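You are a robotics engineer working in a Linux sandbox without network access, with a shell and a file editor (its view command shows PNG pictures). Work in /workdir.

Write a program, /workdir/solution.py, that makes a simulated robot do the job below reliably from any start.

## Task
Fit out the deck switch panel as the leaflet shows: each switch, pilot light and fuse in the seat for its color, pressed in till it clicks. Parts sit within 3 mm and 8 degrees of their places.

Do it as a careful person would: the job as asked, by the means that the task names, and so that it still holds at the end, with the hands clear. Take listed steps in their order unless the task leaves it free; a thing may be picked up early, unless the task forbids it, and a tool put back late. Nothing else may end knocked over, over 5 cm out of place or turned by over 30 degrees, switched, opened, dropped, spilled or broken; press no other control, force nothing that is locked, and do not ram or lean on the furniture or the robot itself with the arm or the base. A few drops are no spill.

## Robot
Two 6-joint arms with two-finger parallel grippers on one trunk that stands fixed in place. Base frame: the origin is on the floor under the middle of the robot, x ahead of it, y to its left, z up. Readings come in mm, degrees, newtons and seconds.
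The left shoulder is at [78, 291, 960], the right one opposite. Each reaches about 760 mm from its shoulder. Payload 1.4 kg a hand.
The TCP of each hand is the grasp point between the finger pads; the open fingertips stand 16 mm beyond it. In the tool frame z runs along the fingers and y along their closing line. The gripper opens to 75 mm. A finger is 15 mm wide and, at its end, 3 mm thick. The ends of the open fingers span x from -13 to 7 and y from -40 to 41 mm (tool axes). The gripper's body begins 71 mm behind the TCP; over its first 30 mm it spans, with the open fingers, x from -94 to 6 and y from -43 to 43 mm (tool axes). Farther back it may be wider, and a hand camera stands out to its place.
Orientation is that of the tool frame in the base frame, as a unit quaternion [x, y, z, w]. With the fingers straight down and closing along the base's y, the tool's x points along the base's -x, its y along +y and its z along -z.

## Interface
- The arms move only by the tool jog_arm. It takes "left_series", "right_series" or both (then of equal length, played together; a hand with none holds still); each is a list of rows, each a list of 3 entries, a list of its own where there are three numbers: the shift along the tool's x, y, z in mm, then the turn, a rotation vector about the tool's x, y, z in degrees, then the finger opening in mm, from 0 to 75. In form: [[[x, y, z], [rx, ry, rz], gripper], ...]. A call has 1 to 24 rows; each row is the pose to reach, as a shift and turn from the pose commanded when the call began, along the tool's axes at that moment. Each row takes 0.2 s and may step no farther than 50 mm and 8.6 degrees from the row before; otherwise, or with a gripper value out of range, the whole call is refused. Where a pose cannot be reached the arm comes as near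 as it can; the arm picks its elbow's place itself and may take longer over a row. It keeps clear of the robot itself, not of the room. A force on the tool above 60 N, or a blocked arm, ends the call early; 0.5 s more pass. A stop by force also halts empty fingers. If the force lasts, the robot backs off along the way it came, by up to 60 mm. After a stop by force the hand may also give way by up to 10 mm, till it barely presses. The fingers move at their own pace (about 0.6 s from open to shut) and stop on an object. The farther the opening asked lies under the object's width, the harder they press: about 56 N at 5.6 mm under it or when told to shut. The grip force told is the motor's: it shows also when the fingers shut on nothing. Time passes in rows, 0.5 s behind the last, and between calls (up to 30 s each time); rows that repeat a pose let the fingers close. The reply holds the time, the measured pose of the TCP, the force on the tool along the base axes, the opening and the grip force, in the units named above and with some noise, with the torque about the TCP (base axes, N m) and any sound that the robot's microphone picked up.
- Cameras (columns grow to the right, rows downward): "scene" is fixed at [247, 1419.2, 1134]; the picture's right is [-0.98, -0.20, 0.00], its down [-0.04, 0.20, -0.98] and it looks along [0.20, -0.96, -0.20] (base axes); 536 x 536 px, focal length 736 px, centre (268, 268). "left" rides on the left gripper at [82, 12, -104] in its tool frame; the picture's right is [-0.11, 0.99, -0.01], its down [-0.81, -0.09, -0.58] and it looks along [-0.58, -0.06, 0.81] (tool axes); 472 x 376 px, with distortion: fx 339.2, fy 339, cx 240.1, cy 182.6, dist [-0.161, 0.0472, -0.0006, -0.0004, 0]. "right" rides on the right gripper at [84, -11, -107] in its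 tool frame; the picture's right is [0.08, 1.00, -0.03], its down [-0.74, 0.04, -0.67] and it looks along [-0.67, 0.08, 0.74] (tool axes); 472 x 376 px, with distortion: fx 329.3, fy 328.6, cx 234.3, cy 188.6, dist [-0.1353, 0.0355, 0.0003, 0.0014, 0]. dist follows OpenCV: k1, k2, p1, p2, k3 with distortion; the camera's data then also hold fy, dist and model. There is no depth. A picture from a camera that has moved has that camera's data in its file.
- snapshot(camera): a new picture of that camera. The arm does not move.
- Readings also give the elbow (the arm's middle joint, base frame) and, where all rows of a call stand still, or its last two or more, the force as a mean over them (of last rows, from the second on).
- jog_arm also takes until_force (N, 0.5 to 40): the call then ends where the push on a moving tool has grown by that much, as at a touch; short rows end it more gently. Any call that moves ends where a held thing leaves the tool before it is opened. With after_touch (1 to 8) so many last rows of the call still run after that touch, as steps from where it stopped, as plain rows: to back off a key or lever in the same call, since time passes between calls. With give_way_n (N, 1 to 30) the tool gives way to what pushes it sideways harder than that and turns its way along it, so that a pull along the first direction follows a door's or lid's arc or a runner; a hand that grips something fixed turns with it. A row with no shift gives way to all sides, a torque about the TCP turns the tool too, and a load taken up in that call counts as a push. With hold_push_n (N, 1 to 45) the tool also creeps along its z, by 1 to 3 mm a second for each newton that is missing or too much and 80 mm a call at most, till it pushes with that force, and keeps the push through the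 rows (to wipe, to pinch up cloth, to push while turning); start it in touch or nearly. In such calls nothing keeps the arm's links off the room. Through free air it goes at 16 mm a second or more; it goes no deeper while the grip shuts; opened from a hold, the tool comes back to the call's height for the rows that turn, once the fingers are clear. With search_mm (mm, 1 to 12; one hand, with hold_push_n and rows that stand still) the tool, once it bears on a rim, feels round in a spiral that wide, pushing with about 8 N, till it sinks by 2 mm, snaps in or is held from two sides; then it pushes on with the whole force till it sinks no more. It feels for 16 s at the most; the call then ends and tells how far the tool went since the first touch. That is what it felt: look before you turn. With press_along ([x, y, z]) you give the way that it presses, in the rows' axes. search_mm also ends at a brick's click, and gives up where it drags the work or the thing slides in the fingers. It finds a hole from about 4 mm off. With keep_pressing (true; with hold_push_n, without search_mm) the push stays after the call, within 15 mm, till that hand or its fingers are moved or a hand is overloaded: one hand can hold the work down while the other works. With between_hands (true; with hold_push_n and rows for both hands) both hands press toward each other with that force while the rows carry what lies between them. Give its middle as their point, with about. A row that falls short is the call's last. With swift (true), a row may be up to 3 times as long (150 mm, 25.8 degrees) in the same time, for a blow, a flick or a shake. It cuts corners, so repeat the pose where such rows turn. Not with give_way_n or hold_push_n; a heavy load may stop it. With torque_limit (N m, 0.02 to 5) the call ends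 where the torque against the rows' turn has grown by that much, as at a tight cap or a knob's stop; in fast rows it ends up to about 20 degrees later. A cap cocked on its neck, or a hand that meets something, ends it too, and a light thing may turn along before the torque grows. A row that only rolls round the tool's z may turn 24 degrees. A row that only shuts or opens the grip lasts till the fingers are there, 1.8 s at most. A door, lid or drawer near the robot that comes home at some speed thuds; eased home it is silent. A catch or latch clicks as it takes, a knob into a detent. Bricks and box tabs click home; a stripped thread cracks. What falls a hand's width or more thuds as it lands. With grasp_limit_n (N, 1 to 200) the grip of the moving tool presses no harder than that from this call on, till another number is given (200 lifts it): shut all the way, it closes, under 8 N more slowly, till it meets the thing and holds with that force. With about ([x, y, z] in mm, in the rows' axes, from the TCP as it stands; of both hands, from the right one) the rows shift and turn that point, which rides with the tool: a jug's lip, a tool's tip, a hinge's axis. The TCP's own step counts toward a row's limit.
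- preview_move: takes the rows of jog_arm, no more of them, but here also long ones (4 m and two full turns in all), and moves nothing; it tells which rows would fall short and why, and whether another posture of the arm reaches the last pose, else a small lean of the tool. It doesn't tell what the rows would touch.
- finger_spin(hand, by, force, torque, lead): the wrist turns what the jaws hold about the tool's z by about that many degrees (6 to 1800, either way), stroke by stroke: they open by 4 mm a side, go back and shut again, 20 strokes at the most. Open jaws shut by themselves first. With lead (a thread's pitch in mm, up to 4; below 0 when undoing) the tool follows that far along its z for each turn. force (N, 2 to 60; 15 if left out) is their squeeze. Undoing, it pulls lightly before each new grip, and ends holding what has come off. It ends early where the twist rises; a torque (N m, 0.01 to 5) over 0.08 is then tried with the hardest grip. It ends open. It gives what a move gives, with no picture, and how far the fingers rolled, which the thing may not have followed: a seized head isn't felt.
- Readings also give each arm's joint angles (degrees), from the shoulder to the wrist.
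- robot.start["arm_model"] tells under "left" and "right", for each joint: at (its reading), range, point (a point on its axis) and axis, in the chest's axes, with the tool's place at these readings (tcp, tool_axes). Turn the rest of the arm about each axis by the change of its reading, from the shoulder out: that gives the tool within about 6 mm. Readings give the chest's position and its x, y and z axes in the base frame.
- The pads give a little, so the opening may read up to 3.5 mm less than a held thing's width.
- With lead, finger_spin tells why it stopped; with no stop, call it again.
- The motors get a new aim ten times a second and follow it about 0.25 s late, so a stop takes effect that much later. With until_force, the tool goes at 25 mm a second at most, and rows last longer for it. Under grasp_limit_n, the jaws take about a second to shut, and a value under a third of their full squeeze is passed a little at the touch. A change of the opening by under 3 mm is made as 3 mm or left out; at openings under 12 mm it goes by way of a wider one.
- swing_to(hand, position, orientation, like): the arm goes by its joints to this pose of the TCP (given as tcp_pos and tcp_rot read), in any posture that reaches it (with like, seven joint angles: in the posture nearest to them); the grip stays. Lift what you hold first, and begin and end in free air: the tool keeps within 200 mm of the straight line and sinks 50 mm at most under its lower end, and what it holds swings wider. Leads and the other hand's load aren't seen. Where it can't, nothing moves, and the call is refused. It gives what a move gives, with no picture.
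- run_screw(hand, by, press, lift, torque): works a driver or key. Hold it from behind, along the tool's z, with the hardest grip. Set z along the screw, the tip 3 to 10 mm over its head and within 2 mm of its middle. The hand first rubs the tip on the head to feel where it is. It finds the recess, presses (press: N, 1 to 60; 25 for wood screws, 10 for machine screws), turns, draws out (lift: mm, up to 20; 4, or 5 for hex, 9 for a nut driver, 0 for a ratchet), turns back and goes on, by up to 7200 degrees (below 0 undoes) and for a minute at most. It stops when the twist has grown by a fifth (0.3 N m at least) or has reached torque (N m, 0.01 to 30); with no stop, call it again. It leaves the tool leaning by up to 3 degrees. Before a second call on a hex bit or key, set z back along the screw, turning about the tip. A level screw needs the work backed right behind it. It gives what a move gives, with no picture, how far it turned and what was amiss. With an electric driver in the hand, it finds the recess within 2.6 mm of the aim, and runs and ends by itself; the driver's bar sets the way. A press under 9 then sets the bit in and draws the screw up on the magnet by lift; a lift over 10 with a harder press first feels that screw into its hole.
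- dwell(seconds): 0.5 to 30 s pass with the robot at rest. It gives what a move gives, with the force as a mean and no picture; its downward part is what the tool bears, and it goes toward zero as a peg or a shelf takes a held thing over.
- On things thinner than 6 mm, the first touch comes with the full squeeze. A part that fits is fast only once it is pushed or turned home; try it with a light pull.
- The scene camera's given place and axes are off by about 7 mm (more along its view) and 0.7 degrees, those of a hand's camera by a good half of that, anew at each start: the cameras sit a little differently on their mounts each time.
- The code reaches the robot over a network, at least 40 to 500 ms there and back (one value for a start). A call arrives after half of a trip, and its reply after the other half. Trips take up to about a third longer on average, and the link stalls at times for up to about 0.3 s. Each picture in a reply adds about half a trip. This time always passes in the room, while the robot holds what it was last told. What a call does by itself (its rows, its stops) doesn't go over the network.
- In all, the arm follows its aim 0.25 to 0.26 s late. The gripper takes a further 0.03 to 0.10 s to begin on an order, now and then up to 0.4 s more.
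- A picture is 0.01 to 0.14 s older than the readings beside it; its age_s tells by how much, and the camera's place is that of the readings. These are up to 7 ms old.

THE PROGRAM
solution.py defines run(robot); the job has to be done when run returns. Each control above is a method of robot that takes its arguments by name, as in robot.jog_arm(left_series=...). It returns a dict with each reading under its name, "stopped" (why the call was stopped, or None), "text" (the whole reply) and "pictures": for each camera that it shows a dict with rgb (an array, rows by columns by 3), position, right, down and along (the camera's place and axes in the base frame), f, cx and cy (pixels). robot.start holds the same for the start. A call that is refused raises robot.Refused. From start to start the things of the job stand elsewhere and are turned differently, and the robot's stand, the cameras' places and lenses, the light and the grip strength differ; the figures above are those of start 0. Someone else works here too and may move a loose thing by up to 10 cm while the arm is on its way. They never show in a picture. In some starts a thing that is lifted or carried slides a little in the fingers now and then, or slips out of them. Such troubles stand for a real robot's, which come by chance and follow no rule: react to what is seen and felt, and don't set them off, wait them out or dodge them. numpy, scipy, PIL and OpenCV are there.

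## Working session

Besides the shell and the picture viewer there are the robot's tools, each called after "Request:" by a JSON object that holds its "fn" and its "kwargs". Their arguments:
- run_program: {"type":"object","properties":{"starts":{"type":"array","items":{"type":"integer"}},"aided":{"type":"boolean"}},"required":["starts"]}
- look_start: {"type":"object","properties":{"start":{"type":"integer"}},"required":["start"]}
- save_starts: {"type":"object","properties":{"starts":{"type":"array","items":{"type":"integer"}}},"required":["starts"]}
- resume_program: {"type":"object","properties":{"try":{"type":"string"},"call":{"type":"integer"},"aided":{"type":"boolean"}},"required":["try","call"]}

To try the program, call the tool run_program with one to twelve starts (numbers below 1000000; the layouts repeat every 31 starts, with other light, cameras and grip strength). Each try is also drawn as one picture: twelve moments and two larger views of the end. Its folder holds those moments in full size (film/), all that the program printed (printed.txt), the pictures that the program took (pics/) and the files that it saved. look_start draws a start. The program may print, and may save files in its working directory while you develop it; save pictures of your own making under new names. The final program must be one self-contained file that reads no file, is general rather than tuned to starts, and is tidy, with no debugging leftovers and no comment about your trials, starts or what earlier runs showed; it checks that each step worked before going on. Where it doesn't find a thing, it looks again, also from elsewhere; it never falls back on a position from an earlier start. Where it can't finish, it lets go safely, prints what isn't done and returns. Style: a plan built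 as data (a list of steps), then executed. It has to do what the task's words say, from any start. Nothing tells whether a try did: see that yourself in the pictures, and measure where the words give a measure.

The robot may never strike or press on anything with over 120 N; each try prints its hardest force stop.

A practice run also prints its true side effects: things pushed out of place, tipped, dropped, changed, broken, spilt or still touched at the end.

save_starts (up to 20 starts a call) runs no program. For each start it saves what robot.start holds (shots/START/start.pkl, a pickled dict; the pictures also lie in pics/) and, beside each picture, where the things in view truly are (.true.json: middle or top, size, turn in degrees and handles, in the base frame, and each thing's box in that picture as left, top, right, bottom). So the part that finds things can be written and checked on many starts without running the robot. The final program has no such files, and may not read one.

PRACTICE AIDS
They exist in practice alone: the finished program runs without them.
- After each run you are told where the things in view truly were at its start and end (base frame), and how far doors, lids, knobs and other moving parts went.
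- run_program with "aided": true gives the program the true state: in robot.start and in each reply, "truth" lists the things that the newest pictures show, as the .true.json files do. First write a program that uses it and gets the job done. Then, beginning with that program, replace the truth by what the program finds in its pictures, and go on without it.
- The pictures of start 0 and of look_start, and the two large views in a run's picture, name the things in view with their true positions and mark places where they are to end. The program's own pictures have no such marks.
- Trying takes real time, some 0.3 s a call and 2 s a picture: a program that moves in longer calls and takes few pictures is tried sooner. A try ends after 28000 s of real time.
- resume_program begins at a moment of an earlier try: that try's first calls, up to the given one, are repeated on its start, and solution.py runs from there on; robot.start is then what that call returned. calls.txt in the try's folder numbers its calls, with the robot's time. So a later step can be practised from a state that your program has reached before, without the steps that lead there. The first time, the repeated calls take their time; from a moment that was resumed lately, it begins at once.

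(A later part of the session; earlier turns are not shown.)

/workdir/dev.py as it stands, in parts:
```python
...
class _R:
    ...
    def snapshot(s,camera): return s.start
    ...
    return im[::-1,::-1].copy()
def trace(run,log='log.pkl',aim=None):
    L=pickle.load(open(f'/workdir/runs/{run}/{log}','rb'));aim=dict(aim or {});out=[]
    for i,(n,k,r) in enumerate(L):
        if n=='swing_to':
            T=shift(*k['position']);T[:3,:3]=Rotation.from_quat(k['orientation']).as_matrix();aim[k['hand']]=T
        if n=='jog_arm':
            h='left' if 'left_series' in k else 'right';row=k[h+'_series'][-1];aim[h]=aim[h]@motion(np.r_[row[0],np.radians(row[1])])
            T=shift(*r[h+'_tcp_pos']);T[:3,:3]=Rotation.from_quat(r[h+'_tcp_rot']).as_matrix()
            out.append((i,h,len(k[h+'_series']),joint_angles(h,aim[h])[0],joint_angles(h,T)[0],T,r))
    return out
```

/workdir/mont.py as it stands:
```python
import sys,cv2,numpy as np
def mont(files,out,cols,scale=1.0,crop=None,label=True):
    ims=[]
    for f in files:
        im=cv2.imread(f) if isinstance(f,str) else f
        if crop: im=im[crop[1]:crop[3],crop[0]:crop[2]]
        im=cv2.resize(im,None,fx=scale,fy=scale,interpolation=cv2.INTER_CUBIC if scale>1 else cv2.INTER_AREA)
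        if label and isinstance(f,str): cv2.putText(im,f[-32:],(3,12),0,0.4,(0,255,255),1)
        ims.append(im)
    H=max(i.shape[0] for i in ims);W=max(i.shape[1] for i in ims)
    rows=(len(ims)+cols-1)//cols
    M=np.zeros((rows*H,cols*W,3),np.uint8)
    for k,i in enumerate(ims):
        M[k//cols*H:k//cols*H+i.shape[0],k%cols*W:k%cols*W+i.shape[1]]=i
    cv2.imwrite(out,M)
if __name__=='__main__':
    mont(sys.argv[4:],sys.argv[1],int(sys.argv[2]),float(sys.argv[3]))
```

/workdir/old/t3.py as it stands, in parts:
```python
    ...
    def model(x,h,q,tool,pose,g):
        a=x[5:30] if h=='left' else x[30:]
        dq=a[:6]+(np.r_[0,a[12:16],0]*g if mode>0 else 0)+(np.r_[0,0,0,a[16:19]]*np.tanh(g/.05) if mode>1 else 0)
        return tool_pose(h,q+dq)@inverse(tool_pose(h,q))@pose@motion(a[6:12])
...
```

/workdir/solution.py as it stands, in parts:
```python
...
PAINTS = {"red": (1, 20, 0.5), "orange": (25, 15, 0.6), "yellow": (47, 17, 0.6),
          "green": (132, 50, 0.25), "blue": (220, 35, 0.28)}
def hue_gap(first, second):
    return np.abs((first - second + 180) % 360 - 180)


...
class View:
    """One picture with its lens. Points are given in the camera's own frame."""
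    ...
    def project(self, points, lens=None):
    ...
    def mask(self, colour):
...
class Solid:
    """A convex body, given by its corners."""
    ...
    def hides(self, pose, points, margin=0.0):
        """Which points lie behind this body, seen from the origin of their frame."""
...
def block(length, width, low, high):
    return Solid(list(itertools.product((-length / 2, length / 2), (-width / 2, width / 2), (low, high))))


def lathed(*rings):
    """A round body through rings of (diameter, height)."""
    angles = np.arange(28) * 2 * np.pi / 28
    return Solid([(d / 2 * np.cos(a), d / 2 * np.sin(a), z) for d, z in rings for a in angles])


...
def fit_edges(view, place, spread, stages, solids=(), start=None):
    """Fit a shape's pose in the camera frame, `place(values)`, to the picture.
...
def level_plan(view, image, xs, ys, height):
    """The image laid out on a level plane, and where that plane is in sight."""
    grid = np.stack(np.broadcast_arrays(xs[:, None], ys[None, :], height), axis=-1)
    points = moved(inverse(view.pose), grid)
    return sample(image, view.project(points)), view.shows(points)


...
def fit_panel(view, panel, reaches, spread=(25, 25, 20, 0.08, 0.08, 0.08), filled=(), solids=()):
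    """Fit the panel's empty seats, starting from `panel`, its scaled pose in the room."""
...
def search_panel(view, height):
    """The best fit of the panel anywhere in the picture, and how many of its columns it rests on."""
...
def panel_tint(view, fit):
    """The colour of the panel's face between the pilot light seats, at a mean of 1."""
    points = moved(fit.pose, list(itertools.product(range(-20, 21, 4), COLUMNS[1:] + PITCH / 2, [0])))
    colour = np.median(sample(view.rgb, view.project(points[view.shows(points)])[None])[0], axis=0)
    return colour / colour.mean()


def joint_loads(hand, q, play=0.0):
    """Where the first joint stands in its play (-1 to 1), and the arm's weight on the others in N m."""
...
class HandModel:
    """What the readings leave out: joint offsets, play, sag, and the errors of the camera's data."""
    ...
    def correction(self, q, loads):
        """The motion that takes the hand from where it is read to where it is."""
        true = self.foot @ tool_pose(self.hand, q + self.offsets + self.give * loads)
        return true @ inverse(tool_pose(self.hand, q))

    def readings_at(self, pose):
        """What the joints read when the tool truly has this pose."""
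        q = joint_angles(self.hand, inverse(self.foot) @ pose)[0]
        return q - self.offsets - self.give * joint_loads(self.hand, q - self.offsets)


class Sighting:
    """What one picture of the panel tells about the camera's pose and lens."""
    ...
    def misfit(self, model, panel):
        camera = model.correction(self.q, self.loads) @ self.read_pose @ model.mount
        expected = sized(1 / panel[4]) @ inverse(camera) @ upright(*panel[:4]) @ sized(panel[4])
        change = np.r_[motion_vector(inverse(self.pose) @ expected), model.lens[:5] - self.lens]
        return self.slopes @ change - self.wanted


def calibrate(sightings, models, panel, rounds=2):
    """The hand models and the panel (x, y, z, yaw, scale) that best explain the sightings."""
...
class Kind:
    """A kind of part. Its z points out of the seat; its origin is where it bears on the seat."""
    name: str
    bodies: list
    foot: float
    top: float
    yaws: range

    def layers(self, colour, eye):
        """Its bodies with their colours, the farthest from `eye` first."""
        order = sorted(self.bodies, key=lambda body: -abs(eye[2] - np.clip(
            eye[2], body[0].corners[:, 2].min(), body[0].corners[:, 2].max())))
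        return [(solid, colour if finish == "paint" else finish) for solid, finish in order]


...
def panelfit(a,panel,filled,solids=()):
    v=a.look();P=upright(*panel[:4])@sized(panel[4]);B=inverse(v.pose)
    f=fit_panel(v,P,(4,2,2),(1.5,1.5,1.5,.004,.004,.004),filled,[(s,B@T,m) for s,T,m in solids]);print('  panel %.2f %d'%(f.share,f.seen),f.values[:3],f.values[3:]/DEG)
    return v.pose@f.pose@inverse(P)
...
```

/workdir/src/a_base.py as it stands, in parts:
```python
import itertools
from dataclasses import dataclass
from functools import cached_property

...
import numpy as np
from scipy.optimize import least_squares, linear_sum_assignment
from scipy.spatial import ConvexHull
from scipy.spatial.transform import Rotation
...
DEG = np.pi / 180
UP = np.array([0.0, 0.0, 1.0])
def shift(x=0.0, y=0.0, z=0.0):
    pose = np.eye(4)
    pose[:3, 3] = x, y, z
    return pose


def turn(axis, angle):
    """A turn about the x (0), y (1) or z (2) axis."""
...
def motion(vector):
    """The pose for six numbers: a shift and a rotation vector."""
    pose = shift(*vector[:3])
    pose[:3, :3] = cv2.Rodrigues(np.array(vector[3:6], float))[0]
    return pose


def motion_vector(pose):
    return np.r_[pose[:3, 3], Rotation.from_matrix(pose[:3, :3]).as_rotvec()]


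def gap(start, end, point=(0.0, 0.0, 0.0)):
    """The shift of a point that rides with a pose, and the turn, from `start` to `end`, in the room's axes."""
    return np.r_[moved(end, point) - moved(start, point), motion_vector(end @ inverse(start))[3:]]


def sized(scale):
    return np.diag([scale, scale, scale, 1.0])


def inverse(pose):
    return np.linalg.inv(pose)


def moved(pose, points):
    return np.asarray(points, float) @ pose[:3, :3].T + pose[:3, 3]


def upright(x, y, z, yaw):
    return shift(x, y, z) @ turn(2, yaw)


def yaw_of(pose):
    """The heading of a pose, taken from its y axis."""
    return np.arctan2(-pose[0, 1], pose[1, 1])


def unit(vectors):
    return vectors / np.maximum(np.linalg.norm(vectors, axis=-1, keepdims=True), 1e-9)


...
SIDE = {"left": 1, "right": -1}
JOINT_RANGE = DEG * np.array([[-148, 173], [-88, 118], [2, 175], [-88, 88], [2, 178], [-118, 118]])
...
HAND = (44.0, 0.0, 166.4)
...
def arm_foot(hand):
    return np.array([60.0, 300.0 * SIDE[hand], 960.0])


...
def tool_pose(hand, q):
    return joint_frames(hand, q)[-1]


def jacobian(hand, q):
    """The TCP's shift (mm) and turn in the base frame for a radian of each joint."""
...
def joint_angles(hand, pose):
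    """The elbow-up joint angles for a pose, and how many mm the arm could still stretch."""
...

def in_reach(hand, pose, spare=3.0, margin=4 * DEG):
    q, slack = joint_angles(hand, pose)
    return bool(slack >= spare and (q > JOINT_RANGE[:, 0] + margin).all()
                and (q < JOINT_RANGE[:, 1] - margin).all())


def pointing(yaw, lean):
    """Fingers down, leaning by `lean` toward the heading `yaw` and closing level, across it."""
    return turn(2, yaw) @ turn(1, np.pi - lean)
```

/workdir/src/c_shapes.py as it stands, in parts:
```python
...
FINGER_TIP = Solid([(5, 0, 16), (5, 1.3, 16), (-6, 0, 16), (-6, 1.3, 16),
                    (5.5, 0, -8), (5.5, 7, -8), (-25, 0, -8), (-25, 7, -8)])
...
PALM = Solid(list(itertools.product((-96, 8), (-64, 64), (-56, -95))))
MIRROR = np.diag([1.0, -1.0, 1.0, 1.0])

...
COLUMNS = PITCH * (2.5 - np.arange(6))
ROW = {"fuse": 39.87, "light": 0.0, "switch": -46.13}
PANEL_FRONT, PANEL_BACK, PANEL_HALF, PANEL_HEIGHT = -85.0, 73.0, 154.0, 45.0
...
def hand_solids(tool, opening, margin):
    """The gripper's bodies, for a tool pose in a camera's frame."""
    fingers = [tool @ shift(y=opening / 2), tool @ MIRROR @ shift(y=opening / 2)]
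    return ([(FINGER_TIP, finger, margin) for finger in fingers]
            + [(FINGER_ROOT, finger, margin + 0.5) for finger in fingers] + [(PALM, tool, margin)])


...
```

```bash
cd /workdir && mkdir -p old/src1 && cp src/* old/src1/ && python - <<'E'
s=open('src/a_base.py').read()
a=s.index('def in_reach');b=s.index('def pointing')
s=s[:a]+s[b:]
s=s.replace("from dataclasses import dataclass\n","from dataclasses import dataclass, replace\n")
s=s.replace("from scipy.optimize import least_squares, linear_sum_assignment\n","")
s=s.replace('''def sized(scale):''','''def between(start, end, share):
    """The pose that lies `share` of the way along the straight line from `start` to `end`."""
    return start @ motion(share * motion_vector(inverse(start) @ end))


def sized(scale):''')
open('src/a_base.py','w').write(s)
s=open('src/c_shapes.py').read()
s=s.replace("MIRROR = ","CAMERA = block(30, 30, -28, 2)\nMIRROR = ")
open('src/c_shapes.py','w').write(s)
E
cat > src/e_arm.py <<'E'
# ---------------------------------------------------------------------------
# Moving an arm whose joints are soft and have friction
# ---------------------------------------------------------------------------

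STIFFNESS = np.array([80e3, 80e3, 80e3, 10e3, 10e3, 10e3])
FRICTION_LAG = DEG * np.array([0.27, 0.85, 0.6, 0.55, 0.5, 0.42])
LAG_SCATTER = DEG * np.array([0.07, 0.17, 0.2, 0.22, 0.15, 0.15])
DROOP = DEG * np.array([0.0, 0.15, 0.05, 0.05, 0.0, 0.0])
JOINT_SETS = [np.array(chosen) for chosen in itertools.product((True, False), repeat=6)][:-1]
LEAST_ELBOW = 26 * DEG


class Setback(Exception):
    """A step did not work out."""


class Arm:
    def __init__(self, robot, hand):
        self.robot, self.hand = robot, hand
        self.model = HandModel(hand)
        self.grip, self.cast, self.play, self.q = 75.0, 1.0, 0.0, None
        self.clicked = self.adrift = False
        self.note(robot.start)
        self.aim = self.read_tool
        self.camera = inverse(self.read_tool) @ View(robot.start["pictures"][hand]).pose
        self.rest = shift(280, 400 * SIDE[hand], 950) @ pointing(0, 0)

    def note(self, reply):
        """Take in the readings of a reply."""
        told = shift(*reply[self.hand + "_tcp_pos"])
        told[:3, :3] = Rotation.from_quat(reply[self.hand + "_tcp_rot"]).as_matrix()
        q = DEG * np.delete(reply[self.hand + "_joint angles"], 2)
        trust = np.r_[[1 / 0.1] * 3, [1 / (0.06 * DEG)] * 3]
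        slopes = np.vstack([trust[:, None] * jacobian(self.hand, q), np.eye(6) / (0.035 * DEG)])
        miss = np.r_[trust * gap(tool_pose(self.hand, q), told), np.zeros(6)]
        q = q + np.linalg.lstsq(slopes, miss, rcond=None)[0]
        if self.q is not None:
            self.play = np.clip(self.play - (q[0] - self.q[0]) / max(self.model.give[0], 0.02 * DEG), -1, 1)
        self.q, self.loads = q, joint_loads(self.hand, q, self.play)
        self.read_tool = tool_pose(self.hand, self.q)
        self.opening = reply[self.hand + "_gripper_width"]
        self.force = np.array(reply[self.hand + "_contact_force"])
        sounds = reply.get("text", "").partition("heard:")[2].partition("\n")[0]
        self.clicked = self.clicked or "snap" in sounds or "click" in sounds

    @property
    def tool(self):
        return self.model.correction(self.q, self.loads) @ self.read_tool

    @property
    def command(self):
        return joint_angles(self.hand, self.aim)[0]

    def spare(self, pose):
        """How many mm farther than this pose the arm reaches well; below zero if it doesn't get there."""
        q, stretch = joint_angles(self.hand, pose)
        if stretch < 6 or (q < JOINT_RANGE[:, 0] + 8 * DEG).any() or (q > JOINT_RANGE[:, 1] - 8 * DEG).any():
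            return -1.0
        read = tool_pose(self.hand, self.model.readings_at(pose))
        return min(stretch - 6, joint_angles(self.hand, read)[1] - 9)

    def skin(self, opening):
        """Points on the edges of the hand and its camera, in the tool's frame."""
        bodies = hand_solids(np.eye(4), opening, 0) + [(CAMERA, self.camera @ self.model.mount, 0)]
        return np.vstack([moved(pose, np.linspace(*ends, int(np.linalg.norm(ends[0] - ends[1]) / 8) + 2))
                          for solid, pose, _ in bodies for ends, _, _ in solid.edges])

    def jog(self, path):
        """Command a series of joint angles."""
        for first in range(0, len(path), 24):
            poses = [tool_pose(self.hand, q) for q in path[first:first + 24]]
            steps = [motion_vector(inverse(self.aim) @ pose) for pose in poses]
            rows = [[step[:3].tolist(), (step[3:] / DEG).tolist(), float(self.grip)] for step in steps]
            reply = self.robot.jog_arm(**{self.hand + "_series": rows})
            self.note(reply)
            if reply["stopped"]:
                self.aim, self.adrift = self.read_tool, True
                raise Setback(reply["stopped"])
            self.aim = poses[-1]

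    def swing(self, q):
        """Go by the joints to a posture. This also makes the commanded pose known again after a stop."""
        aim = tool_pose(self.hand, q)
        reply = self.robot.swing_to(hand=self.hand, position=aim[:3, 3].tolist(),
                                    orientation=Rotation.from_matrix(aim[:3, :3]).as_quat().tolist())
        self.note(reply)
        self.adrift = bool(reply["stopped"])
        self.aim = self.read_tool if self.adrift else aim

    def ramp(self, goal, step):
        """Commands that lead from the present one to `goal` by at most `step` degrees a row."""
        count = int(np.abs(goal - self.command).max() / (step * DEG)) + 1
        return list(np.linspace(self.command, goal, count + 1)[1:])

    def set_grip(self, opening):
        self.grip = opening
        self.jog([self.command] * 6)

    def lead(self, change):
        """How far the command must run ahead of joints that are to move by `change`."""
        sense = np.clip(change / LAG_SCATTER, -1, 1)
        play = self.model.give[0] * (sense[0] + abs(sense[0]) * self.play)
        return FRICTION_LAG * sense + np.r_[play, np.zeros(5)] - DROOP

    def move(self, pose, pace=25.0):
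        """Go to a pose along a straight line, by at most `pace` mm a row."""
        start = self.tool
        way = gap(start, pose)
        count = int(max(np.linalg.norm(way[:3]), 250 * np.linalg.norm(way[3:])) / pace * np.pi / 2) + 2
        shares = (1 - np.cos(np.linspace(0, np.pi, count + 1))) / 2
        path = np.array([self.model.readings_at(between(start, pose, share)) for share in shares])
        path[:, 0] += self.q[0] - path[0, 0]
        path += np.maximum(LEAST_ELBOW - path[:, 2:3], 0) * [0, -0.5, 1, -0.5, 0, 0]
        trend = path - path[np.maximum(np.arange(count + 1) - max(4, count // 3), 0)]
        trend[:4] = trend[min(4, count)]
        commands = [q + self.lead(change) for q, change in zip(path, trend)]
        self.jog(self.ramp(commands[0], 2.0) + commands[1:] + commands[-1:] * 2)

    def home_in(self, pose, point, slack, tries=10):
        """Nudge the fewest joints till `point` of the tool is where `pose` puts it.

        `slack` is what may remain: mm sideways, mm in height, and degrees."""
        weights = 1 / np.r_[slack[0], slack[0], slack[1], [slack[2] * DEG] * 3]
        urge = np.zeros(6)
        for _ in range(tries):
            miss = weights * gap(self.tool, pose, point)
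            self.tries = _  # DEV
            if miss @ miss < 1:
                return
            slopes = jacobian(self.hand, self.q)
            slopes[:3] += np.cross(slopes[3:].T, self.tool[:3, :3] @ point).T
            slopes *= weights[:, None]

            def outcome(chosen):
                change = np.zeros(6)
                change[chosen] = np.linalg.lstsq(slopes[:, chosen], miss, rcond=None)[0]
                scatter = ((slopes * LAG_SCATTER)[:, chosen] ** 2).sum()
                return ((miss - slopes @ change) ** 2).sum() + 0.2 * scatter, change

            change = min(map(outcome, JOINT_SETS), key=lambda result: result[0])[1]
            before, sense = self.q, np.sign(change)
            goal = before + change + self.lead(sense) + sense * urge * LAG_SCATTER
            self.jog(self.ramp(goal - sense * np.minimum(np.abs(change), 2 * LAG_SCATTER), 3.0) + [goal])
            urge = np.where((self.q - before) * change < 0.3 * change**2, urge + 0.7, 0)

    def push(self, pose, point, force):
        """Bear straight down with `force` newtons on `point` of the tool, which is held up at `pose`."""
        q = self.model.readings_at(pose)
        torques = jacobian(self.hand, q).T @ (-force * np.r_[UP, np.cross(pose[:3, :3] @ point, UP)])
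        goal = np.r_[self.q[0], q[1:]] + torques * (1 / STIFFNESS + self.model.give / 1000)
        self.jog(self.ramp(goal, 1.5) + [goal] * 3)

    def look(self, margin=2.0):
        """A picture from the hand's camera at rest, with its pose and lens set right by the hand's model."""
        for _ in range(3):
            view = View(self.robot.snapshot(camera=self.hand)["pictures"][self.hand], self.cast)
            if np.linalg.norm(gap(self.read_tool @ self.camera, view.pose)[:3]) < 0.6:
                break
            trace("   unsettled")  # DEV
            self.note(self.robot.dwell(seconds=0.6))
        view.q, view.loads, view.read_pose, view.read_lens = self.q, self.loads, view.pose, view.lens
        view.tool = self.tool
        view.pose = self.model.correction(self.q, self.loads) @ view.read_pose @ self.model.mount
        view.lens = view.read_lens + self.model.lens
        view.hand_solids = hand_solids(inverse(view.pose) @ view.tool, self.opening, margin)
        return view


E
cat > src/f_parts.py <<'E'
# ---------------------------------------------------------------------------
# The parts, and finding them in pictures
# ---------------------------------------------------------------------------

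@dataclass(eq=False)
class Kind:
    """A kind of part. Its z points out of the seat; its origin is where it bears on the seat."""
    name: str
    bodies: list
    colours: tuple
    symmetry: int   # the least turn about z, in degrees, that is taken to change nothing
    grips: dict     # the hand's heading in degrees: the width between the fingers
    tips: float     # how far over the origin the fingertips stay
    rise: float     # how far over the panel's face the seat lies

    def __post_init__(self):
        self.hull = Solid(np.vstack([solid.corners for solid, _ in self.bodies]))
        self.foot, self.top = self.hull.corners[:, 2].min(), self.hull.corners[:, 2].max()
        self.head = np.array([0.0, 0.0, self.top / 2])


def rocker_half(sign):
    profile = (0, 3.6), (0, 11.1), (15.1, 3.6), (15.1, 14.3)
    return Solid([(sign * x, y, z) for y in (-9.7, 9.7) for x, z in profile])


FUSE = Kind("fuse", [(block(8.7, 28.8, 0, 21.0), "paint"), (block(1.2, 24.0, -13.0, 0), "metal")],
            ("blue", "red", "orange", "green", "yellow"), 180, {0: 28.8}, 6.0, 4.9)
LIGHT = Kind("light", [(lathed((15, 3.4), (15, 10.4), (13.7, 12.35), (11.1, 13.5)), "paint"),
                       (lathed((16.8, 0), (16.8, 3.4)), "metal"),
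                       (lathed((10, 0), (10, -12.8), (7.8, -14)), "black")],
             ("green", "yellow", "red"), 15, {0: 15.0}, 3.0, 0.0)
SWITCH = Kind("switch", [(rocker_half(1), "paint"), (rocker_half(-1), "paint"),
                         (block(36.8, 24.8, 0, 3.6), "black"), (block(31.9, 20.1, -18.3, 0), "black")],
              ("black", "white", "red"), 180, {0: 19.4, 90: 30.2}, 4.8, 0.0)


@dataclass(eq=False)
class Part:
    """A part, at its pose in the room or, while it is held, in the tool's frame."""
    kind: Kind
    colour: str
    scale: float
    pose: np.ndarray = None
    doubt: np.ndarray = None    # covariance of the pose, about the head
    sunk: bool = False          # its foot is in a hole
    column: int = None          # the seat that it stands in
    home: bool = False
    merit: float = 0.0

    @property
    def body(self):
        return self.pose @ sized(self.scale)

    @property
    def head(self):
        return moved(self.body, self.kind.head)

    def layers(self, eye):
        """Its bodies in sight with their colours, the farthest from `eye` first."""
        def distance(body):
            heights = body[0].corners[:, 2]
            return abs(eye[2] - np.clip(eye[2], heights.min(), heights.max()))

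        return [(solid, self.colour if finish == "paint" else finish)
                for solid, finish in sorted(self.kind.bodies, key=distance, reverse=True)
                if solid.middle[2] > 0 or not self.sunk]

    def outline(self, eye):
        """The edges that show against something of another colour."""
        layers = self.layers(eye)
        from_eye = shift(*-eye)
        edges = [np.zeros((0, 9))]
        for solid, finish in layers:
            if finish == "metal":
                continue
            rows = solid.outline(eye)
            for other, other_finish in layers:
                if other is not solid:
                    rays = rows[:, :3] - eye
                    lost = (other.hides(from_eye, 3 * rays, 0.2) if other_finish == finish
                            else other.hides(from_eye, rays, -0.1))
                    rows = rows[~lost]
            edges.append(rows)
        return np.vstack(edges)


def spreads(*deviations):
    """A covariance from deviations in mm along, and in degrees about, the three axes."""
    return np.diag(np.r_[deviations[:3], DEG * np.array(deviations[3:])] ** 2)


def match_patches(view, part, body, reach):
    """How well the part's colours cover the picture's (0 to 1), and at which shift in pixels.

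    `body` is its scaled pose in the camera's frame."""
    middle = moved(body, [0, 0, (part.kind.foot + part.kind.top) / 2])
    half = int(27 * part.scale * view.lens[0] / max(middle[2], 40)) + 4
    centre = np.round(view.project(middle))
    patches, whole = {}, 0
    for solid, finish in part.layers(inverse(body)[:3, 3]):
        cover = view.cover(solid, body, centre - half, (2 * half + 1,) * 2)
        patches = {name: patch * (1 - cover) for name, patch in patches.items()}
        patches[finish] = patches.get(finish, 0) + cover
        whole = whole | cover
    around = cv2.dilate(whole, np.ones((half // 6 * 2 + 1,) * 2)) - patches.pop("metal", 0)
    patches.pop("white", None)

    def overlap(image, patch):
        corner = centre - half - reach
        window = cv2.warpAffine(image, np.c_[np.eye(2), -corner], (2 * (half + reach) + 1,) * 2)
        return cv2.matchTemplate(window, np.float32(patch), cv2.TM_CCORR)

    common = either = area = 1e-6
    for finish, patch in patches.items():
        both = overlap(view.mask(finish), patch)
        common, area = common + both, area + patch.sum()
        either = either + overlap(view.clear, patch) + overlap(view.mask(finish), around) - both
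    scores = common / np.maximum(either, 0.7 * area + 1)
    row, column = np.unravel_index(scores.argmax(), scores.shape)
    return scores[row, column], np.array([column, row]) - reach


def best_match(view, part, poses, reach):
    """The part at that one of the poses, slid level by up to `reach` mm, where its colours match best."""
    back = inverse(view.pose)
    bodies = [back @ pose @ sized(part.scale) for pose in poses]
    reach = int(reach * view.lens[0] / max(bodies[0][2, 3], 60)) + 1
    matches = [match_patches(view, part, body, reach) for body in bodies]
    best = int(np.argmax([score for score, _ in matches]))
    start, up = moved(bodies[best], part.kind.head), back[:3, 2]
    ray = view.rays(view.project(start) + matches[best][1])[0]
    body = shift(*(ray * (start @ up) / (ray @ up) - start)) @ bodies[best]
    return replace(part, pose=view.pose @ body @ sized(1 / part.scale), merit=match_patches(view, part, body, 1)[0])


def blobs(view, colour, height):
    """The middles of part-sized patches of a colour on a level, near the camera."""
    cell = 2.5
    xs, ys = (view.pose[axis, 3] + np.arange(-340, 341, cell) for axis in (0, 1))
    plan, seen = level_plan(view, view.mask(colour), xs, ys, height)
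    plan = np.float32(plan * seen)
    plan = cv2.GaussianBlur(plan, (0, 0), 8 / cell) - cv2.GaussianBlur(plan, (0, 0), 24 / cell)
    return [(xs[i], ys[j]) for i, j in np.argwhere((plan > 0.15) & (plan == cv2.dilate(plan, np.ones((7, 7)))))]


def fit_part(view, part, frame=np.eye(4), reaches=(4, 2.5, 2), solids=()):
    """The part with its edges fitted to the picture, and the share of them that was found.

    `frame` is where the frame of its pose lies in the room."""
    root = np.linalg.cholesky(part.doubt)
    into_camera, pivot = inverse(view.pose) @ frame, shift(*part.head)
    about_head = inverse(pivot) @ part.pose

    def place(values):
        return into_camera @ pivot @ motion(root @ values) @ about_head @ sized(part.scale)

    fit = fit_edges(view, place, np.ones(6), [(part.outline, view.light, reach, 0.5) for reach in reaches], solids)
    if fit.doubt is None:
        return part, 0.0
    view.fits = getattr(view, "fits", []) + [fit]  # DEV
    return replace(part, pose=pivot @ motion(root @ fit.values) @ about_head, doubt=root @ fit.doubt @ root.T), fit.share


def colour_seen(view, part):
    """The name of the colour that the picture shows on the part's painted bodies."""
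    body, size = inverse(view.pose) @ part.body, view.gray.shape[::-1]
    painted = np.zeros(size[::-1], np.uint8)
    for solid, finish in replace(part, colour="paint").layers(inverse(body)[:3, 3]):
        painted[view.cover(solid, body, np.zeros(2), size) > 0] = finish == "paint"
    painted = cv2.erode(painted, np.ones((3, 3))) * view.clear > 0
    if painted.sum() < 20:
        return None
    hue, saturation, _ = cv2.cvtColor(np.median(view.rgb[painted], axis=0)[None, None], cv2.COLOR_RGB2HSV)[0, 0]
    view.said = hue, saturation, _  # DEV
    if "black" in part.kind.colours and saturation < 0.4:
        return "black" if view.mask("black")[painted].mean() > 0.5 else "white"
    return min((name for name in part.kind.colours if name in PAINTS), key=lambda name: hue_gap(hue, PAINTS[name][0]))


E
cat > src/h_bench.py <<'E'
# ---------------------------------------------------------------------------
# The work place, and routes for the parts across it
# ---------------------------------------------------------------------------

PANEL_BOX = Solid(list(itertools.product((PANEL_FRONT, PANEL_BACK), (-PANEL_HALF, PANEL_HALF), (-PANEL_HEIGHT, 0))))
STOCK_HEIGHT = 18.3
PAD = np.array([-1.5, 0.0, 10.0])
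LEANS = range(8, 57, 2)
ROOM_TO_GRIP = 16.0


@dataclass(eq=False)
class Place:
    """Where a part stands or may be stood: a seat of the panel (with its column) or a spot on the table."""
    pose: np.ndarray
    column: int = None


@dataclass
class Leg:
    """One arm takes a part, with the tool at `grasp` in the part's frame, and stands it at `target`."""
    arm: Arm
    grasp: np.ndarray
    width: float
    target: Place
    cost: float


class Bench:
    def __init__(self, panel):
        self.frame, self.scale = upright(*panel[:4]), panel[4]
        self.panel = self.frame @ sized(self.scale)
        self.table = panel[2] - PANEL_HEIGHT * self.scale
        self.cruise = panel[2] + 80
        self.parts = []

    def seat(self, kind, column):
        return Place(self.frame @ shift(*self.scale * np.array([ROW[kind.name], COLUMNS[column], kind.rise])), column)

    def filled(self):
        return {(part.kind.name, part.column) for part in self.parts if part.column is not None}

    def off_panel(self, x, y):
        """How far a spot lies outside the panel's outline."""
        local = moved(inverse(self.panel), [x, y, 0])
        return self.scale * max(PANEL_FRONT - local[0], local[0] - PANEL_BACK, abs(local[1]) - PANEL_HALF)

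    def is_clear(self, skin, tool, taken):
        """Whether a hand with this skin keeps off the table, the panel and all parts but `taken`."""
        points = moved(tool, skin)
        margins = np.clip(0.04 * np.linalg.norm(skin - PAD, axis=1) - 1, 0, 4)
        obstacles = [(PANEL_BOX, self.panel, 0.0)] + [
            (part.kind.hull, part.body, 1.5) for part in self.parts
            if part is not taken and np.linalg.norm(part.head - tool[:3, 3]) < 200]
        for solid, pose, least in obstacles:
            distances = (moved(inverse(pose), points) @ solid.planes[:, :3].T + solid.planes[:, 3]).max(axis=1)
            if (distances < np.maximum(margins, least)).any():
                return False
        return bool((points[:, 2] > self.table + margins).all())

    def free_spots(self, hand, count=2):
        """Spots of bare table within easy reach of an arm."""
        def room(spot):
            return min([self.off_panel(*spot) - 20, 90] + [np.hypot(*(part.head[:2] - spot)) for part in self.parts])

        spots = sorted(itertools.product(range(440, 359, -20), SIDE[hand] * np.arange(220, 441, 20)), key=room, reverse=True)
        chosen = []
        for spot in spots:
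            if room(spot) > 50 and all(np.hypot(*np.subtract(spot, other)) > 50 for other in chosen):
                chosen.append(spot)
        return chosen[:count]


class Router:
    """Finds the way of a part to its seat. Where no arm has both in reach with one grip, it is put down between."""

    def __init__(self, bench, arms, part):
        self.bench, self.arms, self.part = bench, arms, part
        self.grasps = [(self.grasp(heading, lean), width * part.scale, lean)
                       for heading, width in part.kind.grips.items() for lean in LEANS]
        self.skins = {(arm, width): arm.skin(width + ROOM_TO_GRIP)
                      for arm in arms for width in {width for _, width, _ in self.grasps}}
        self.known = {}

    def grasp(self, heading, lean):
        tool = pointing(0, lean * DEG)
        lowest = moved(tool, FINGER_TIP.corners)[:, 2].min()
        return turn(2, heading * DEG) @ shift(-moved(tool, PAD)[0], 0, self.part.kind.tips * self.part.scale - lowest) @ tool

    def hold(self, place, arm, number):
        """The easiest way round to have grasp `number` at a place: its cost and the part's turn."""
        if (place, arm, number) not in self.known:
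            grasp, width, _ = self.grasps[number]
            options = []
            for angle in DEG * np.arange(0, 360, self.part.kind.symmetry):
                tool = place.pose @ turn(2, angle) @ grasp
                spare = arm.spare(shift(z=18) @ tool)
                if spare >= 0:
                    options.append((4 / (spare + 3) + joint_angles(arm.hand, tool)[0][5] ** 2 / 2, angle))
            self.known[place, arm, number] = next(
                (option for option in sorted(options) if self.bench.is_clear(
                    self.skins[arm, width], place.pose @ turn(2, option[1]) @ grasp, self.part)), None)
        return self.known[place, arm, number]

    def leg(self, source, target):
        legs = []
        for arm, (number, (grasp, width, lean)) in itertools.product(self.arms, enumerate(self.grasps)):
            take = self.hold(source, arm, number)
            put = take and self.hold(target, arm, number)
            if put:
                cost = 4 + take[0] + put[0] + ((lean - 18) / 15) ** 2
                legs.append(Leg(arm, turn(2, take[1]) @ grasp, width,
                                replace(target, pose=target.pose @ turn(2, put[1] - take[1])), cost))
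        return min(legs, key=lambda leg: leg.cost, default=None)

    def route(self, goal, stops):
        """The cheapest list of legs, by way of at most two of the stops."""
        start = Place(self.part.pose, self.part.column)
        best = None
        for count in range(3):
            if best and route_cost(best) < 5 * (count + 1):
                break
            for middle in itertools.permutations(stops, count):
                places = [start, *middle, goal]
                legs = list(itertools.takewhile(bool, map(self.leg, places, places[1:])))
                if len(legs) > count and (not best or route_cost(legs) < route_cost(best)):
                    best = legs
        return best


def route_cost(legs):
    return sum(leg.cost for leg in legs)


E
cat > src/i_cell.py <<'E'
# ---------------------------------------------------------------------------
# Looking the work over
# ---------------------------------------------------------------------------

PANEL_GREY = np.array([0.975, 1.0, 1.025])
STOCK_SIDE = {FUSE: "right", LIGHT: "right", SWITCH: "left"}
# x, y (for the left arm; mirrored for the right), height over the table, lean
LOOKOUTS = ((340, 420, 180, 0), (470, 450, 160, 10), (560, 400, 140, 26), (470, 330, 160, 8),
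            (570, 290, 140, 26), (470, 200, 160, 10), (340, 180, 180, 0), (340, 300, 180, 0))


def park(arm):
    if np.linalg.norm(gap(arm.tool, arm.rest)[:3]) > 30:
        arm.move(arm.rest, 35)


def tour(arm, panel, count=18):
    """Views of the panel from postures that differ as much as they can."""
    frame, poses = upright(*panel[:4]), []
    for x, y, z, yaw, lean in itertools.product((-140, -90, -40, 10), (-140, -70, 0, 70, 140), (50, 80),
                                                range(-75, 76, 25), (0, 15, 30, 42)):
        pose = frame @ shift(x, y, z) @ pointing(yaw * DEG, lean * DEG)
        sight = unit(moved(inverse(pose), frame[:3, 3]) - arm.camera[:3, 3])
        if sight @ [-0.45, 0, 0.893] > 0.96 and arm.spare(pose) > 12:
            poses.append(pose)
    postures = np.array([joint_angles(arm.hand, pose)[0] for pose in poses])
    postures = (postures - postures.mean(axis=0)) / postures.std(axis=0)
    chosen = [np.linalg.norm(postures, axis=1).argmin()]
    while len(chosen) < count:
        chosen.append(np.linalg.norm(postures[:, None] - postures[chosen], axis=2).min(axis=1).argmax())
    return [poses[number] for number in chosen]


def find_panel(arm, guess):
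    """Look, from one place after another, till all six columns of the panel are in the picture."""
    guess = np.array(guess, float)
    for x, y in ((0, 0), (10, 25), (-30, -25), (0, 70), (0, -70), (-60, 40), (-60, -40), (-20, 120), (-20, -120)):
        pose = shift(guess[0] - 70 + x, guess[1] + 25 * SIDE[arm.hand] + y, guess[2] + 115)
        arm.move(within_reach(arm, pose @ pointing(-10 * DEG * SIDE[arm.hand], 20 * DEG), 12))
        view = arm.look(5)
        fit, columns = search_panel(view, guess[2])
        trace("search", columns)  # DEV
        if columns == 6:
            return view, fit
        if fit:
            guess[:2] = (view.pose @ fit.pose)[:2, 3]
    raise Setback("the panel was not found")


def within_reach(arm, pose, spare=0.0):
    """The pose, drawn in toward the arm's foot as far as needed."""
    inward = unit((arm_foot(arm.hand) - moved(pose, -np.array(HAND))) * [1, 1, 0])
    for distance in range(0, 200, 3):
        if arm.spare(shift(*distance * inward) @ pose) >= spare:
            return shift(*distance * inward) @ pose
    return pose


def measure_up(arms):
    """Find the panel and calibrate both hands and their cameras on it."""
    sightings, panel = [], None
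    for arm in arms:
        arm.swing(arm.model.readings_at(arm.rest))
    for arm in arms:
        view, fit = find_panel(arm, (555, 80, 785) if panel is None else panel[:3])
        if panel is None:
            pose = view.pose @ fit.pose
            panel = np.r_[pose[:3, 3], yaw_of(pose), np.linalg.norm(pose[:3, 0])]
        tints = []
        for pose in [None] + tour(arm, panel):
            if pose is not None:
                arm.move(pose, 35)
                rough = len(tints) < 5
                view = arm.look(5 if rough else 3)
                offsets = itertools.product((-12, 0, 12) if rough else (0,), repeat=2)
                fit = max((fit_panel(view, Bench(panel).panel @ shift(*offset), (14, 10, 6, 4, 2, 2))
                           for offset in offsets), key=lambda fit: fit.matched - 0.5 * fit.seen)
            if fit.share > 0.75 and fit.matched > 80:
                sightings.append(Sighting(arm.hand, view, fit))
                tints.append(panel_tint(view, fit))
                models, panel = calibrate(sightings, {each.hand: each.model for each in arms}, panel, 2 + len(tints) // 12)
                for each in arms:
                    each.model = models[each.hand]
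        park(arm)
        if len(tints) < 8:
            raise Setback("the panel was not seen well enough")
        arm.cast = np.median(tints, axis=0) / PANEL_GREY
    trace("panel", panel, len(sightings), "chi", np.percentile([np.linalg.norm(x.misfit(models[x.hand], panel)) for x in sightings], [50, 90, 100]))  # DEV
    save_state(panel, arms)  # DEV
    return Bench(panel)


def parts_in(view, bench, kind):
    """The parts of a kind that a picture shows standing ready."""
    found, height = [], bench.table + STOCK_HEIGHT * bench.scale
    for colour in kind.colours:
        sample_part = Part(kind, colour, bench.scale, doubt=spreads(5, 5, 1.5, 0.3, 0.3, 8), sunk=kind is not SWITCH)
        spots = blobs(view, "black", height - 5) if kind is SWITCH else blobs(view, colour, height + kind.top / 2)
        for x, y in spots:
            if bench.off_panel(x, y) < 12 or np.linalg.norm(view.pose[:3, 3] - [x, y, height]) > 400:
                continue
            poses = [upright(x, y, height, yaw * DEG) for yaw in range(0, kind.symmetry, 15)]
            rough = best_match(view, sample_part, poses, 12)
            if rough.merit < 0.55:
                continue
            part, share = max((fit_part(view, replace(rough, pose=rough.pose @ turn(2, angle * DEG)))
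                               for angle in ((0,) if kind is LIGHT else (0, -12, 12))), key=lambda result: result[1])
            part.merit = share * match_patches(view, part, inverse(view.pose) @ part.body, 1)[0]
            if share > 0.7 and part.merit > 0.5 and colour_seen(view, part) == colour:
                found.append(part)
    return found


def survey(arm, bench, kinds, round_number):
    """Look over an arm's side of the table and renew the list of loose parts there."""
    arm.grip, found = 75.0, []
    aside = 30 * min(round_number, 1) * np.array([np.cos(2.4 * round_number), np.sin(2.4 * round_number)])
    for x, y, height, lean in LOOKOUTS:
        pose = shift(x + aside[0], y * SIDE[arm.hand] + aside[1], bench.table + height) @ pointing(0, lean * DEG)
        arm.move(within_reach(arm, pose, 8), 35)
        view = arm.look(3)
        for kind in kinds:
            found += parts_in(view, bench, kind)
    bench.parts = [part for part in bench.parts if part.column is not None or part.kind not in kinds]
    for part in sorted(found, key=lambda part: -part.merit):
        if all(np.linalg.norm(part.head - other.head) > 24 for other in bench.parts):
            bench.parts.append(part)
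            trace("  found", part.kind.name, part.colour, part.pose[:3, 3], round(yaw_of(part.pose) / DEG), round(part.merit, 2), [(o.kind.name[0] + o.colour[0], round(o.merit, 2)) for o in found if np.linalg.norm(part.head - o.head) < 24])  # DEV


# ---------------------------------------------------------------------------
# Taking a part and setting it in
# ---------------------------------------------------------------------------

FEELS = (0, -2, 2, 0, -4, 4, -1, 1, -6, 6)
PRESSES = (9, 12, 15, 18, 21, 24, 27, 30, 33, 36)


class Carry:
    """One leg of a part's route."""

    def __init__(self, bench, part, leg):
        self.bench, self.part, self.leg, self.arm = bench, part, leg, leg.arm
        self.held = None            # the part in the tool's frame
        self.fix = np.eye(4)        # from where the panel is reckoned to where this hand last saw it
        self.depth = -part.kind.foot * part.scale

    def aloft(self, tool, back=0.0):
        """A pose at cruising height over a tool pose, `back` mm short of it."""
        pose = shift(*turn(2, yaw_of(tool))[:2, 0] * -back, max(self.bench.cruise - tool[2, 3], 0)) @ tool
        return within_reach(self.arm, pose)

    def sight_panel(self, view):
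        back = inverse(view.pose)
        solids = [(part.kind.hull, back @ part.body, 2.0) for part in self.bench.parts if part.column is not None]
        if self.held:
            solids.append((self.held.kind.hull, back @ view.tool @ self.held.body, 2.0))
        fit = fit_panel(view, self.fix @ self.bench.panel, (6, 4, 2, 2), (1.2, 1.2, 1.2, 0.003, 0.003, 0.003),
                        self.bench.filled(), solids)
        if fit.share > 0.6 and fit.matched > 12:
            self.fix = view.pose @ fit.pose @ inverse(self.bench.panel)
        trace("   panel %.2f %d" % (fit.share, fit.seen), short(gap(self.leg.target.pose, self.fix @ self.leg.target.pose)))  # DEV

    def sight_part(self, first=False):
        """Look whether the part still stands where it did, and refine its pose."""
        view, part = self.arm.look(), self.part
        guess = replace(part, doubt=part.doubt + spreads(0.6, 0.6, 0.4, 0.1, 0.1, 0.3))
        if part.column is not None:
            self.sight_panel(view)
            seat = self.fix @ self.bench.seat(part.kind, part.column).pose
            guess = replace(part, pose=shift(*gap(part.pose, seat)[:3]) @ part.pose, doubt=spreads(0.6, 0.6, 0.5, 1, 1, 1.5))
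        elif first:
            guess = best_match(view, replace(part, doubt=spreads(4, 4, 1.5, 0.3, 0.3, 4)), [part.pose], 10)
        seen, share = fit_part(view, guess)
        score = match_patches(view, seen, inverse(view.pose) @ seen.body, 1)[0]
        trace("   part %.2f %.2f" % (share, score), short(gap(part.pose, seen.pose)))  # DEV
        if share < 0.55 or (first and colour_seen(view, seen) != part.colour):
            raise Setback("the part is not where it was")
        part.pose, part.doubt = seen.pose, seen.doubt

    def sight_held(self, view):
        """Check that the part is still in the fingers, and how it sits in them."""
        if abs(self.arm.opening - self.leg.width - 1.5) > 6.5:
            raise Setback("the part is not in the fingers")
        guess = replace(self.held, doubt=self.held.doubt + spreads(0.3, 0.2, 0.3, 0.1, 0.5, 0.1))
        seen, share = fit_part(view, guess, view.tool)
        trace("   held %.2f w %.1f" % (share, self.arm.opening), short(motion_vector(self.leg.grasp @ seen.pose)))  # DEV
        if share < 0.5:
            raise Setback("the part has slid in the fingers")
        self.held = seen

    def take(self):
        arm, part, grasp = self.arm, self.part, self.leg.grasp
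        arm.grip = self.leg.width + 34
        arm.move(self.aloft(part.pose @ grasp, 50), 35)
        arm.move(within_reach(arm, shift(*turn(2, yaw_of(part.pose @ grasp))[:2, 0] * -35, 60) @ part.pose @ grasp))
        self.sight_part(first=True)
        arm.grip = self.leg.width + ROOM_TO_GRIP
        arm.move(shift(z=26) @ part.pose @ grasp, 15)
        self.sight_part()
        arm.move(shift(z=1) @ part.pose @ grasp, 6)
        self.sight_part()
        arm.home_in(part.pose @ grasp, PAD, (0.9, 0.8, 1.5))
        self.sight_part()
        trace("  at part", arm.tries, short(gap(part.pose @ grasp, arm.tool, PAD)))  # DEV
        arm.set_grip(0.0)
        free = np.array([1, 0, 1, 0, 1, 0])
        into_tool = np.kron(np.eye(2), arm.tool[:3, :3].T) * free[:, None]
        self.held = replace(part, pose=motion(free * motion_vector(inverse(arm.tool) @ part.pose @ grasp)) @ inverse(grasp),
                            doubt=into_tool @ part.doubt @ into_tool.T + spreads(0.3, 0.5, 0.3, 0.5, 1, 0.5),
                            sunk=False, column=None)
        self.bench.parts.remove(part)
        arm.move(shift(z=self.depth + 10) @ arm.tool, 6)
        self.sight_held(arm.look())
        arm.move(self.aloft(arm.tool), 15)

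    def over_target(self, height, ahead=0.0):
        """The tool's pose that holds the part `height` over its place."""
        tool = self.fix @ shift(z=height) @ self.leg.target.pose @ inverse(self.held.pose)
        return shift(*turn(2, yaw_of(tool))[:2, 0] * ahead) @ tool

    @property
    def offset(self):
        """Where the held part is, from its place."""
        return gap(self.fix @ self.leg.target.pose, self.arm.tool @ self.held.pose)

    def inspect(self):
        view = self.arm.look()
        self.sight_held(view)
        if self.leg.target.column is not None:
            self.sight_panel(view)

    def bring(self):
        self.fix = np.eye(4)
        self.arm.move(self.aloft(self.over_target(0)))
        self.arm.move(within_reach(self.arm, self.over_target(self.depth + 24)), 15)
        self.inspect()

    def bear_down(self, height, force):
        pose = shift(*self.landing) @ self.over_target(height)
        self.arm.push(pose, self.held.pose[:3, 3], force)
        trace("   push", force, short(self.offset), self.arm.force, self.arm.clicked)  # DEV

    def enter(self):
        """Lower the part's foot into its hole; where it lands on the rim, try a little before and beyond."""
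        arm, foot = self.arm, moved(self.held.pose, -self.depth * UP)
        for ahead in FEELS:
            arm.move(self.over_target(self.depth + 5, ahead), 6)
            self.inspect()
            arm.home_in(self.over_target(self.depth + 3, ahead), foot, (0.6, 1.2, 1.5))
            trace("  hover", ahead, arm.tries, short(self.offset))  # DEV
            arm.move(self.over_target(self.depth - 6, ahead), 2.5)
            trace("   down", short(self.offset), arm.force)  # DEV
            self.landing = self.offset[:2]
            if self.offset[2] > self.depth - 4:
                self.bear_down(self.offset[2], 6)
            if self.offset[2] < self.depth - 4:
                return
            arm.move(shift(z=self.depth + 3 - self.offset[2]) @ arm.tool, 4)
        raise Setback("the part does not go into its hole")

    def lower(self):
        self.landing = self.offset[:2]
        self.arm.move(shift(*self.landing) @ self.over_target(0), 3)
        trace("   lowered", short(self.offset), self.arm.force)  # DEV
        self.landing = self.offset[:2]
        self.bear_down(0, 3)

    def press(self):
        for force in PRESSES:
            if self.arm.clicked:
                break
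            self.bear_down(0, force)
        trace("  PRESSED", self.part.kind.name, force, self.arm.clicked)  # DEV

    def let_go(self):
        arm, target = self.arm, self.leg.target
        self.bear_down(0, 0)
        arm.set_grip(self.leg.width + ROOM_TO_GRIP)
        self.bench.parts.append(replace(self.held, pose=target.pose, doubt=spreads(2, 2, 1, 0.3, 0.3, 2), column=target.column,
                                        sunk=target.column is not None, home=arm.clicked))
        self.held = None
        arm.move(shift(z=26) @ arm.tool, 6)
        arm.move(self.aloft(arm.tool, 20))

    def run(self, last):
        self.take()
        self.bring()
        self.arm.clicked = False
        if self.leg.target.column is not None:
            self.enter()
        self.lower()
        if last:
            self.press()
        self.let_go()


E
cat > src/z_main.py <<'E'
# ---------------------------------------------------------------------------
# The plan
# ---------------------------------------------------------------------------

LEAFLET = {FUSE: ("blue", "red", "orange", "green", "yellow", "yellow"),
           LIGHT: ("green", "yellow", "green", "red", "yellow", "red"),
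           SWITCH: ("black", "black", "white", "red", "white", "red")}


@dataclass
class Step:
    kind: Kind
    colour: str
    column: int

    def __str__(self):
        return f"{self.colour} {self.kind.name} in seat {self.column + 1}"


class Job:
    def __init__(self, robot):
        self.robot = robot
        self.arms = {hand: Arm(robot, hand) for hand in SIDE}
        self.bench = measure_up(list(self.arms.values()))
        self.surveys = 0

    def call_on(self, arm):
        for other in self.arms.values():
            if other is not arm:
                park(other)

    def look_over(self, hand):
        self.call_on(self.arms[hand])
        survey(self.arms[hand], self.bench, [kind for kind in STOCK_SIDE if STOCK_SIDE[kind] == hand], self.surveys // 2)
        self.surveys += 1

    def stops(self, part):
        bench, kind = self.bench, part.kind
        if kind is not SWITCH:
            return [bench.seat(kind, column) for column, colour in enumerate(LEAFLET[kind])
                    if colour != part.colour and (kind.name, column) not in bench.filled()]
        height = bench.table - kind.foot * part.scale
        return [Place(upright(x, y, height, yaw * DEG)) for x, y in bench.free_spots("left") for yaw in (-45, 45)]

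    def is_done(self, step):
        return any(part.home and (part.kind, part.column) == (step.kind, step.column) for part in self.bench.parts)

    def advance(self, step):
        """Move a part of the step's kind and colour one leg toward its seat."""
        goal = self.bench.seat(step.kind, step.column)
        routes = [(part, Router(self.bench, list(self.arms.values()), part).route(goal, self.stops(part)))
                  for part in self.bench.parts if (part.kind, part.colour, part.home) == (step.kind, step.colour, False)]
        routes = [(part, legs) for part, legs in routes if legs]
        if not routes:
            raise Setback("no such part is in sight and reach")
        part, legs = min(routes, key=lambda route: route_cost(route[1]))
        trace(step, part.pose[:3, 3], [(leg.arm.hand, round(np.arccos(-leg.grasp[2, 2]) / DEG), round(leg.width), leg.target.column) for leg in legs])  # DEV
        self.call_on(legs[0].arm)
        Carry(self.bench, part, legs[0]).run(last=len(legs) == 1)

    def carry_out(self, step):
        for _ in range(4):
            self.advance(step)
            if self.is_done(step):
                return True
        raise Setback("not done")


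def run(robot):
    job = Job(robot)
    plan = [Step(kind, colour, column) for kind, colours in LEAFLET.items() for column, colour in enumerate(colours)]
    for hand in SIDE:
        job.look_over(hand)
    for step in plan:
        job.carry_out(step)
E
cat > exp/devtail.py <<'E'


import pickle,time,traceback
np.set_printoptions(precision=1,suppress=True,linewidth=200,legacy='1.25')
LOG=[];TR=open('trace.txt','w')
def trace(*a): print('#%d'%(len(LOG)-1),*a,file=TR,flush=True)
def short(g): return ' '.join('%.1f'%x for x in g[:3])+' | '+' '.join('%.1f'%x for x in g[3:]/DEG)
def save_state(panel,arms): pickle.dump((panel,{a.hand:(a.model.values,a.aim,a.cast) for a in arms},None),open('state.pkl','wb'))
class Logged:
    def __init__(s,robot):
        s.r=robot;s.start=robot.start;s.Refused=robot.Refused;LOG.append(('start',{},robot.start))
    def __getattr__(s,name):
        def f(**k):
            try: r=getattr(s.r,name)(**k)
            except s.Refused as e: trace('!! REFUSED',name,e);raise
            LOG.append((name,k,r))
            ex=[l for l in r['text'].split('\n') if not l.startswith(('t:','left_','right_','chest','stops so far','stopped in','heard: snap')) and 'allow a turn' not in l] if name!='snapshot' else []
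            if ex or r.get('stopped'): trace('!!',name,r.get('stopped'),ex)
            return r
        return f
_run=run
def run(robot):
    t=time.time()
    try: _run(Logged(robot))
    except Exception as e: trace('!! CRASH',traceback.format_exc());print('CRASH',repr(e))
    finally:
        pickle.dump(LOG,open('log.pkl','wb'));print('real %.0f s cpu %.0f'%(time.time()-t,time.process_time()))
E
cat > build.py <<'E'
import glob,sys
exp=sys.argv[1] if len(sys.argv)>1 else None
final=exp=='final'
files=sorted(glob.glob('/workdir/src/[a-z]_*.py'))
if exp and not final: files.append(exp)
if not final: files.append('/workdir/exp/devtail.py')
text=''.join(open(f).read() for f in files)
if final: text=''.join(l for l in text.splitlines(True) if '# DEV' not in l)
open('/workdir/solution.py','w').write(text.rstrip('\n')+'\n')
compile(text,'solution.py','exec')
print(len(text.splitlines()),'lines')
E
sed -i 's/\[a-y\]_/[a-z]_/; s/^def trace(run/def trace(*a): print(*a)\ndef short(g): return " ".join("%.1f"%x for x in g[:3])+" | "+" ".join("%.1f"%x for x in g[3:]\/DEG)\ndef cmdtrace(run/' dev.py
python build.py; df -h . | tail -1; python -c "import numpy;print(numpy.__version__)"
```

```text
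1472 lines
/dev/vda        252G  2.2G   80G   3% /
2.3.5
```

Request:
{"fn": "run_program", "kwargs": {"starts": [5]}}

```text
start 5: the program ran to its end; ended at 257 s after 151 calls; force stops 0; side effects: none; picture: runs/021_start5/film.png
truly, at the start (base frame, mm): rocker switch middle [335.0, 312.0, 760.0], turned 57.0 degrees; pilot light middle [423.0, -326.0, 762.0], turned -153.0 degrees; fuse middle [539.0, -176.0, 766.0], turned -60.0 degrees; rocker switch middle [353.0, 151.0, 760.0], turned 80.0 degrees; pilot light middle [387.0, -264.0, 762.0], turned 177.0 degrees; fuse middle [611.0, -299.0, 766.0], turned 120.0 degrees; rocker switch middle [497.0, 363.0, 760.0], turned -115.0 degrees; pilot light middle [432.0, -238.0, 762.0], turned 0.0 degrees; fuse middle [530.0, -264.0, 766.0], turned -60.0 degrees; rocker switch middle [584.0, 391.0, 760.0], turned -68.0 degrees; pilot light middle [504.0, -361.0, 762.0], turned -34.0 degrees; fuse middle [566.0, -325.0, 766.0], turned 120.0 degrees; pilot light middle [468.0, -299.0, 762.0], turned -17.0 degrees; fuse middle [494.0, -202.0, 766.0], turned 120.0 degrees; rocker switch middle [596.0, 468.0, 760.0], turned -117.0 degrees; pilot light middle [458.0, -387.0, 762.0], turned -22.0 degrees
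truly, at the end (base frame, mm): rocker switch middle [335.0, 312.0, 760.0], turned 57.0 degrees; pilot light middle [423.0, -326.0, 762.0], turned -153.0 degrees; fuse middle [539.0, -176.0, 766.0], turned -60.0 degrees; rocker switch middle [353.0, 151.0, 760.0], turned 80.0 degrees; pilot light middle [387.0, -264.0, 762.0], turned 177.0 degrees; fuse middle [611.0, -299.0, 766.0], turned 120.0 degrees; rocker switch middle [497.0, 363.0, 760.0], turned -115.0 degrees; pilot light middle [432.0, -238.0, 762.0], turned 0.0 degrees; fuse middle [530.0, -264.0, 766.0], turned -60.0 degrees; rocker switch middle [584.0, 391.0, 760.0], turned -68.0 degrees; pilot light middle [504.0, -361.0, 762.0], turned -34.0 degrees; fuse middle [566.0, -325.0, 766.0], turned 120.0 degrees; rocker switch middle [606.0, 305.0, 760.0], turned -95.0 degrees; pilot light middle [468.0, -299.0, 762.0], turned -17.0 degrees; fuse middle [494.0, -202.0, 766.0], turned 120.0 degrees; rocker switch middle [596.0, 468.0, 760.0], turned -117.0 degrees
CRASH Setback('no such part is in sight and reach')
real 210 s cpu 26
```

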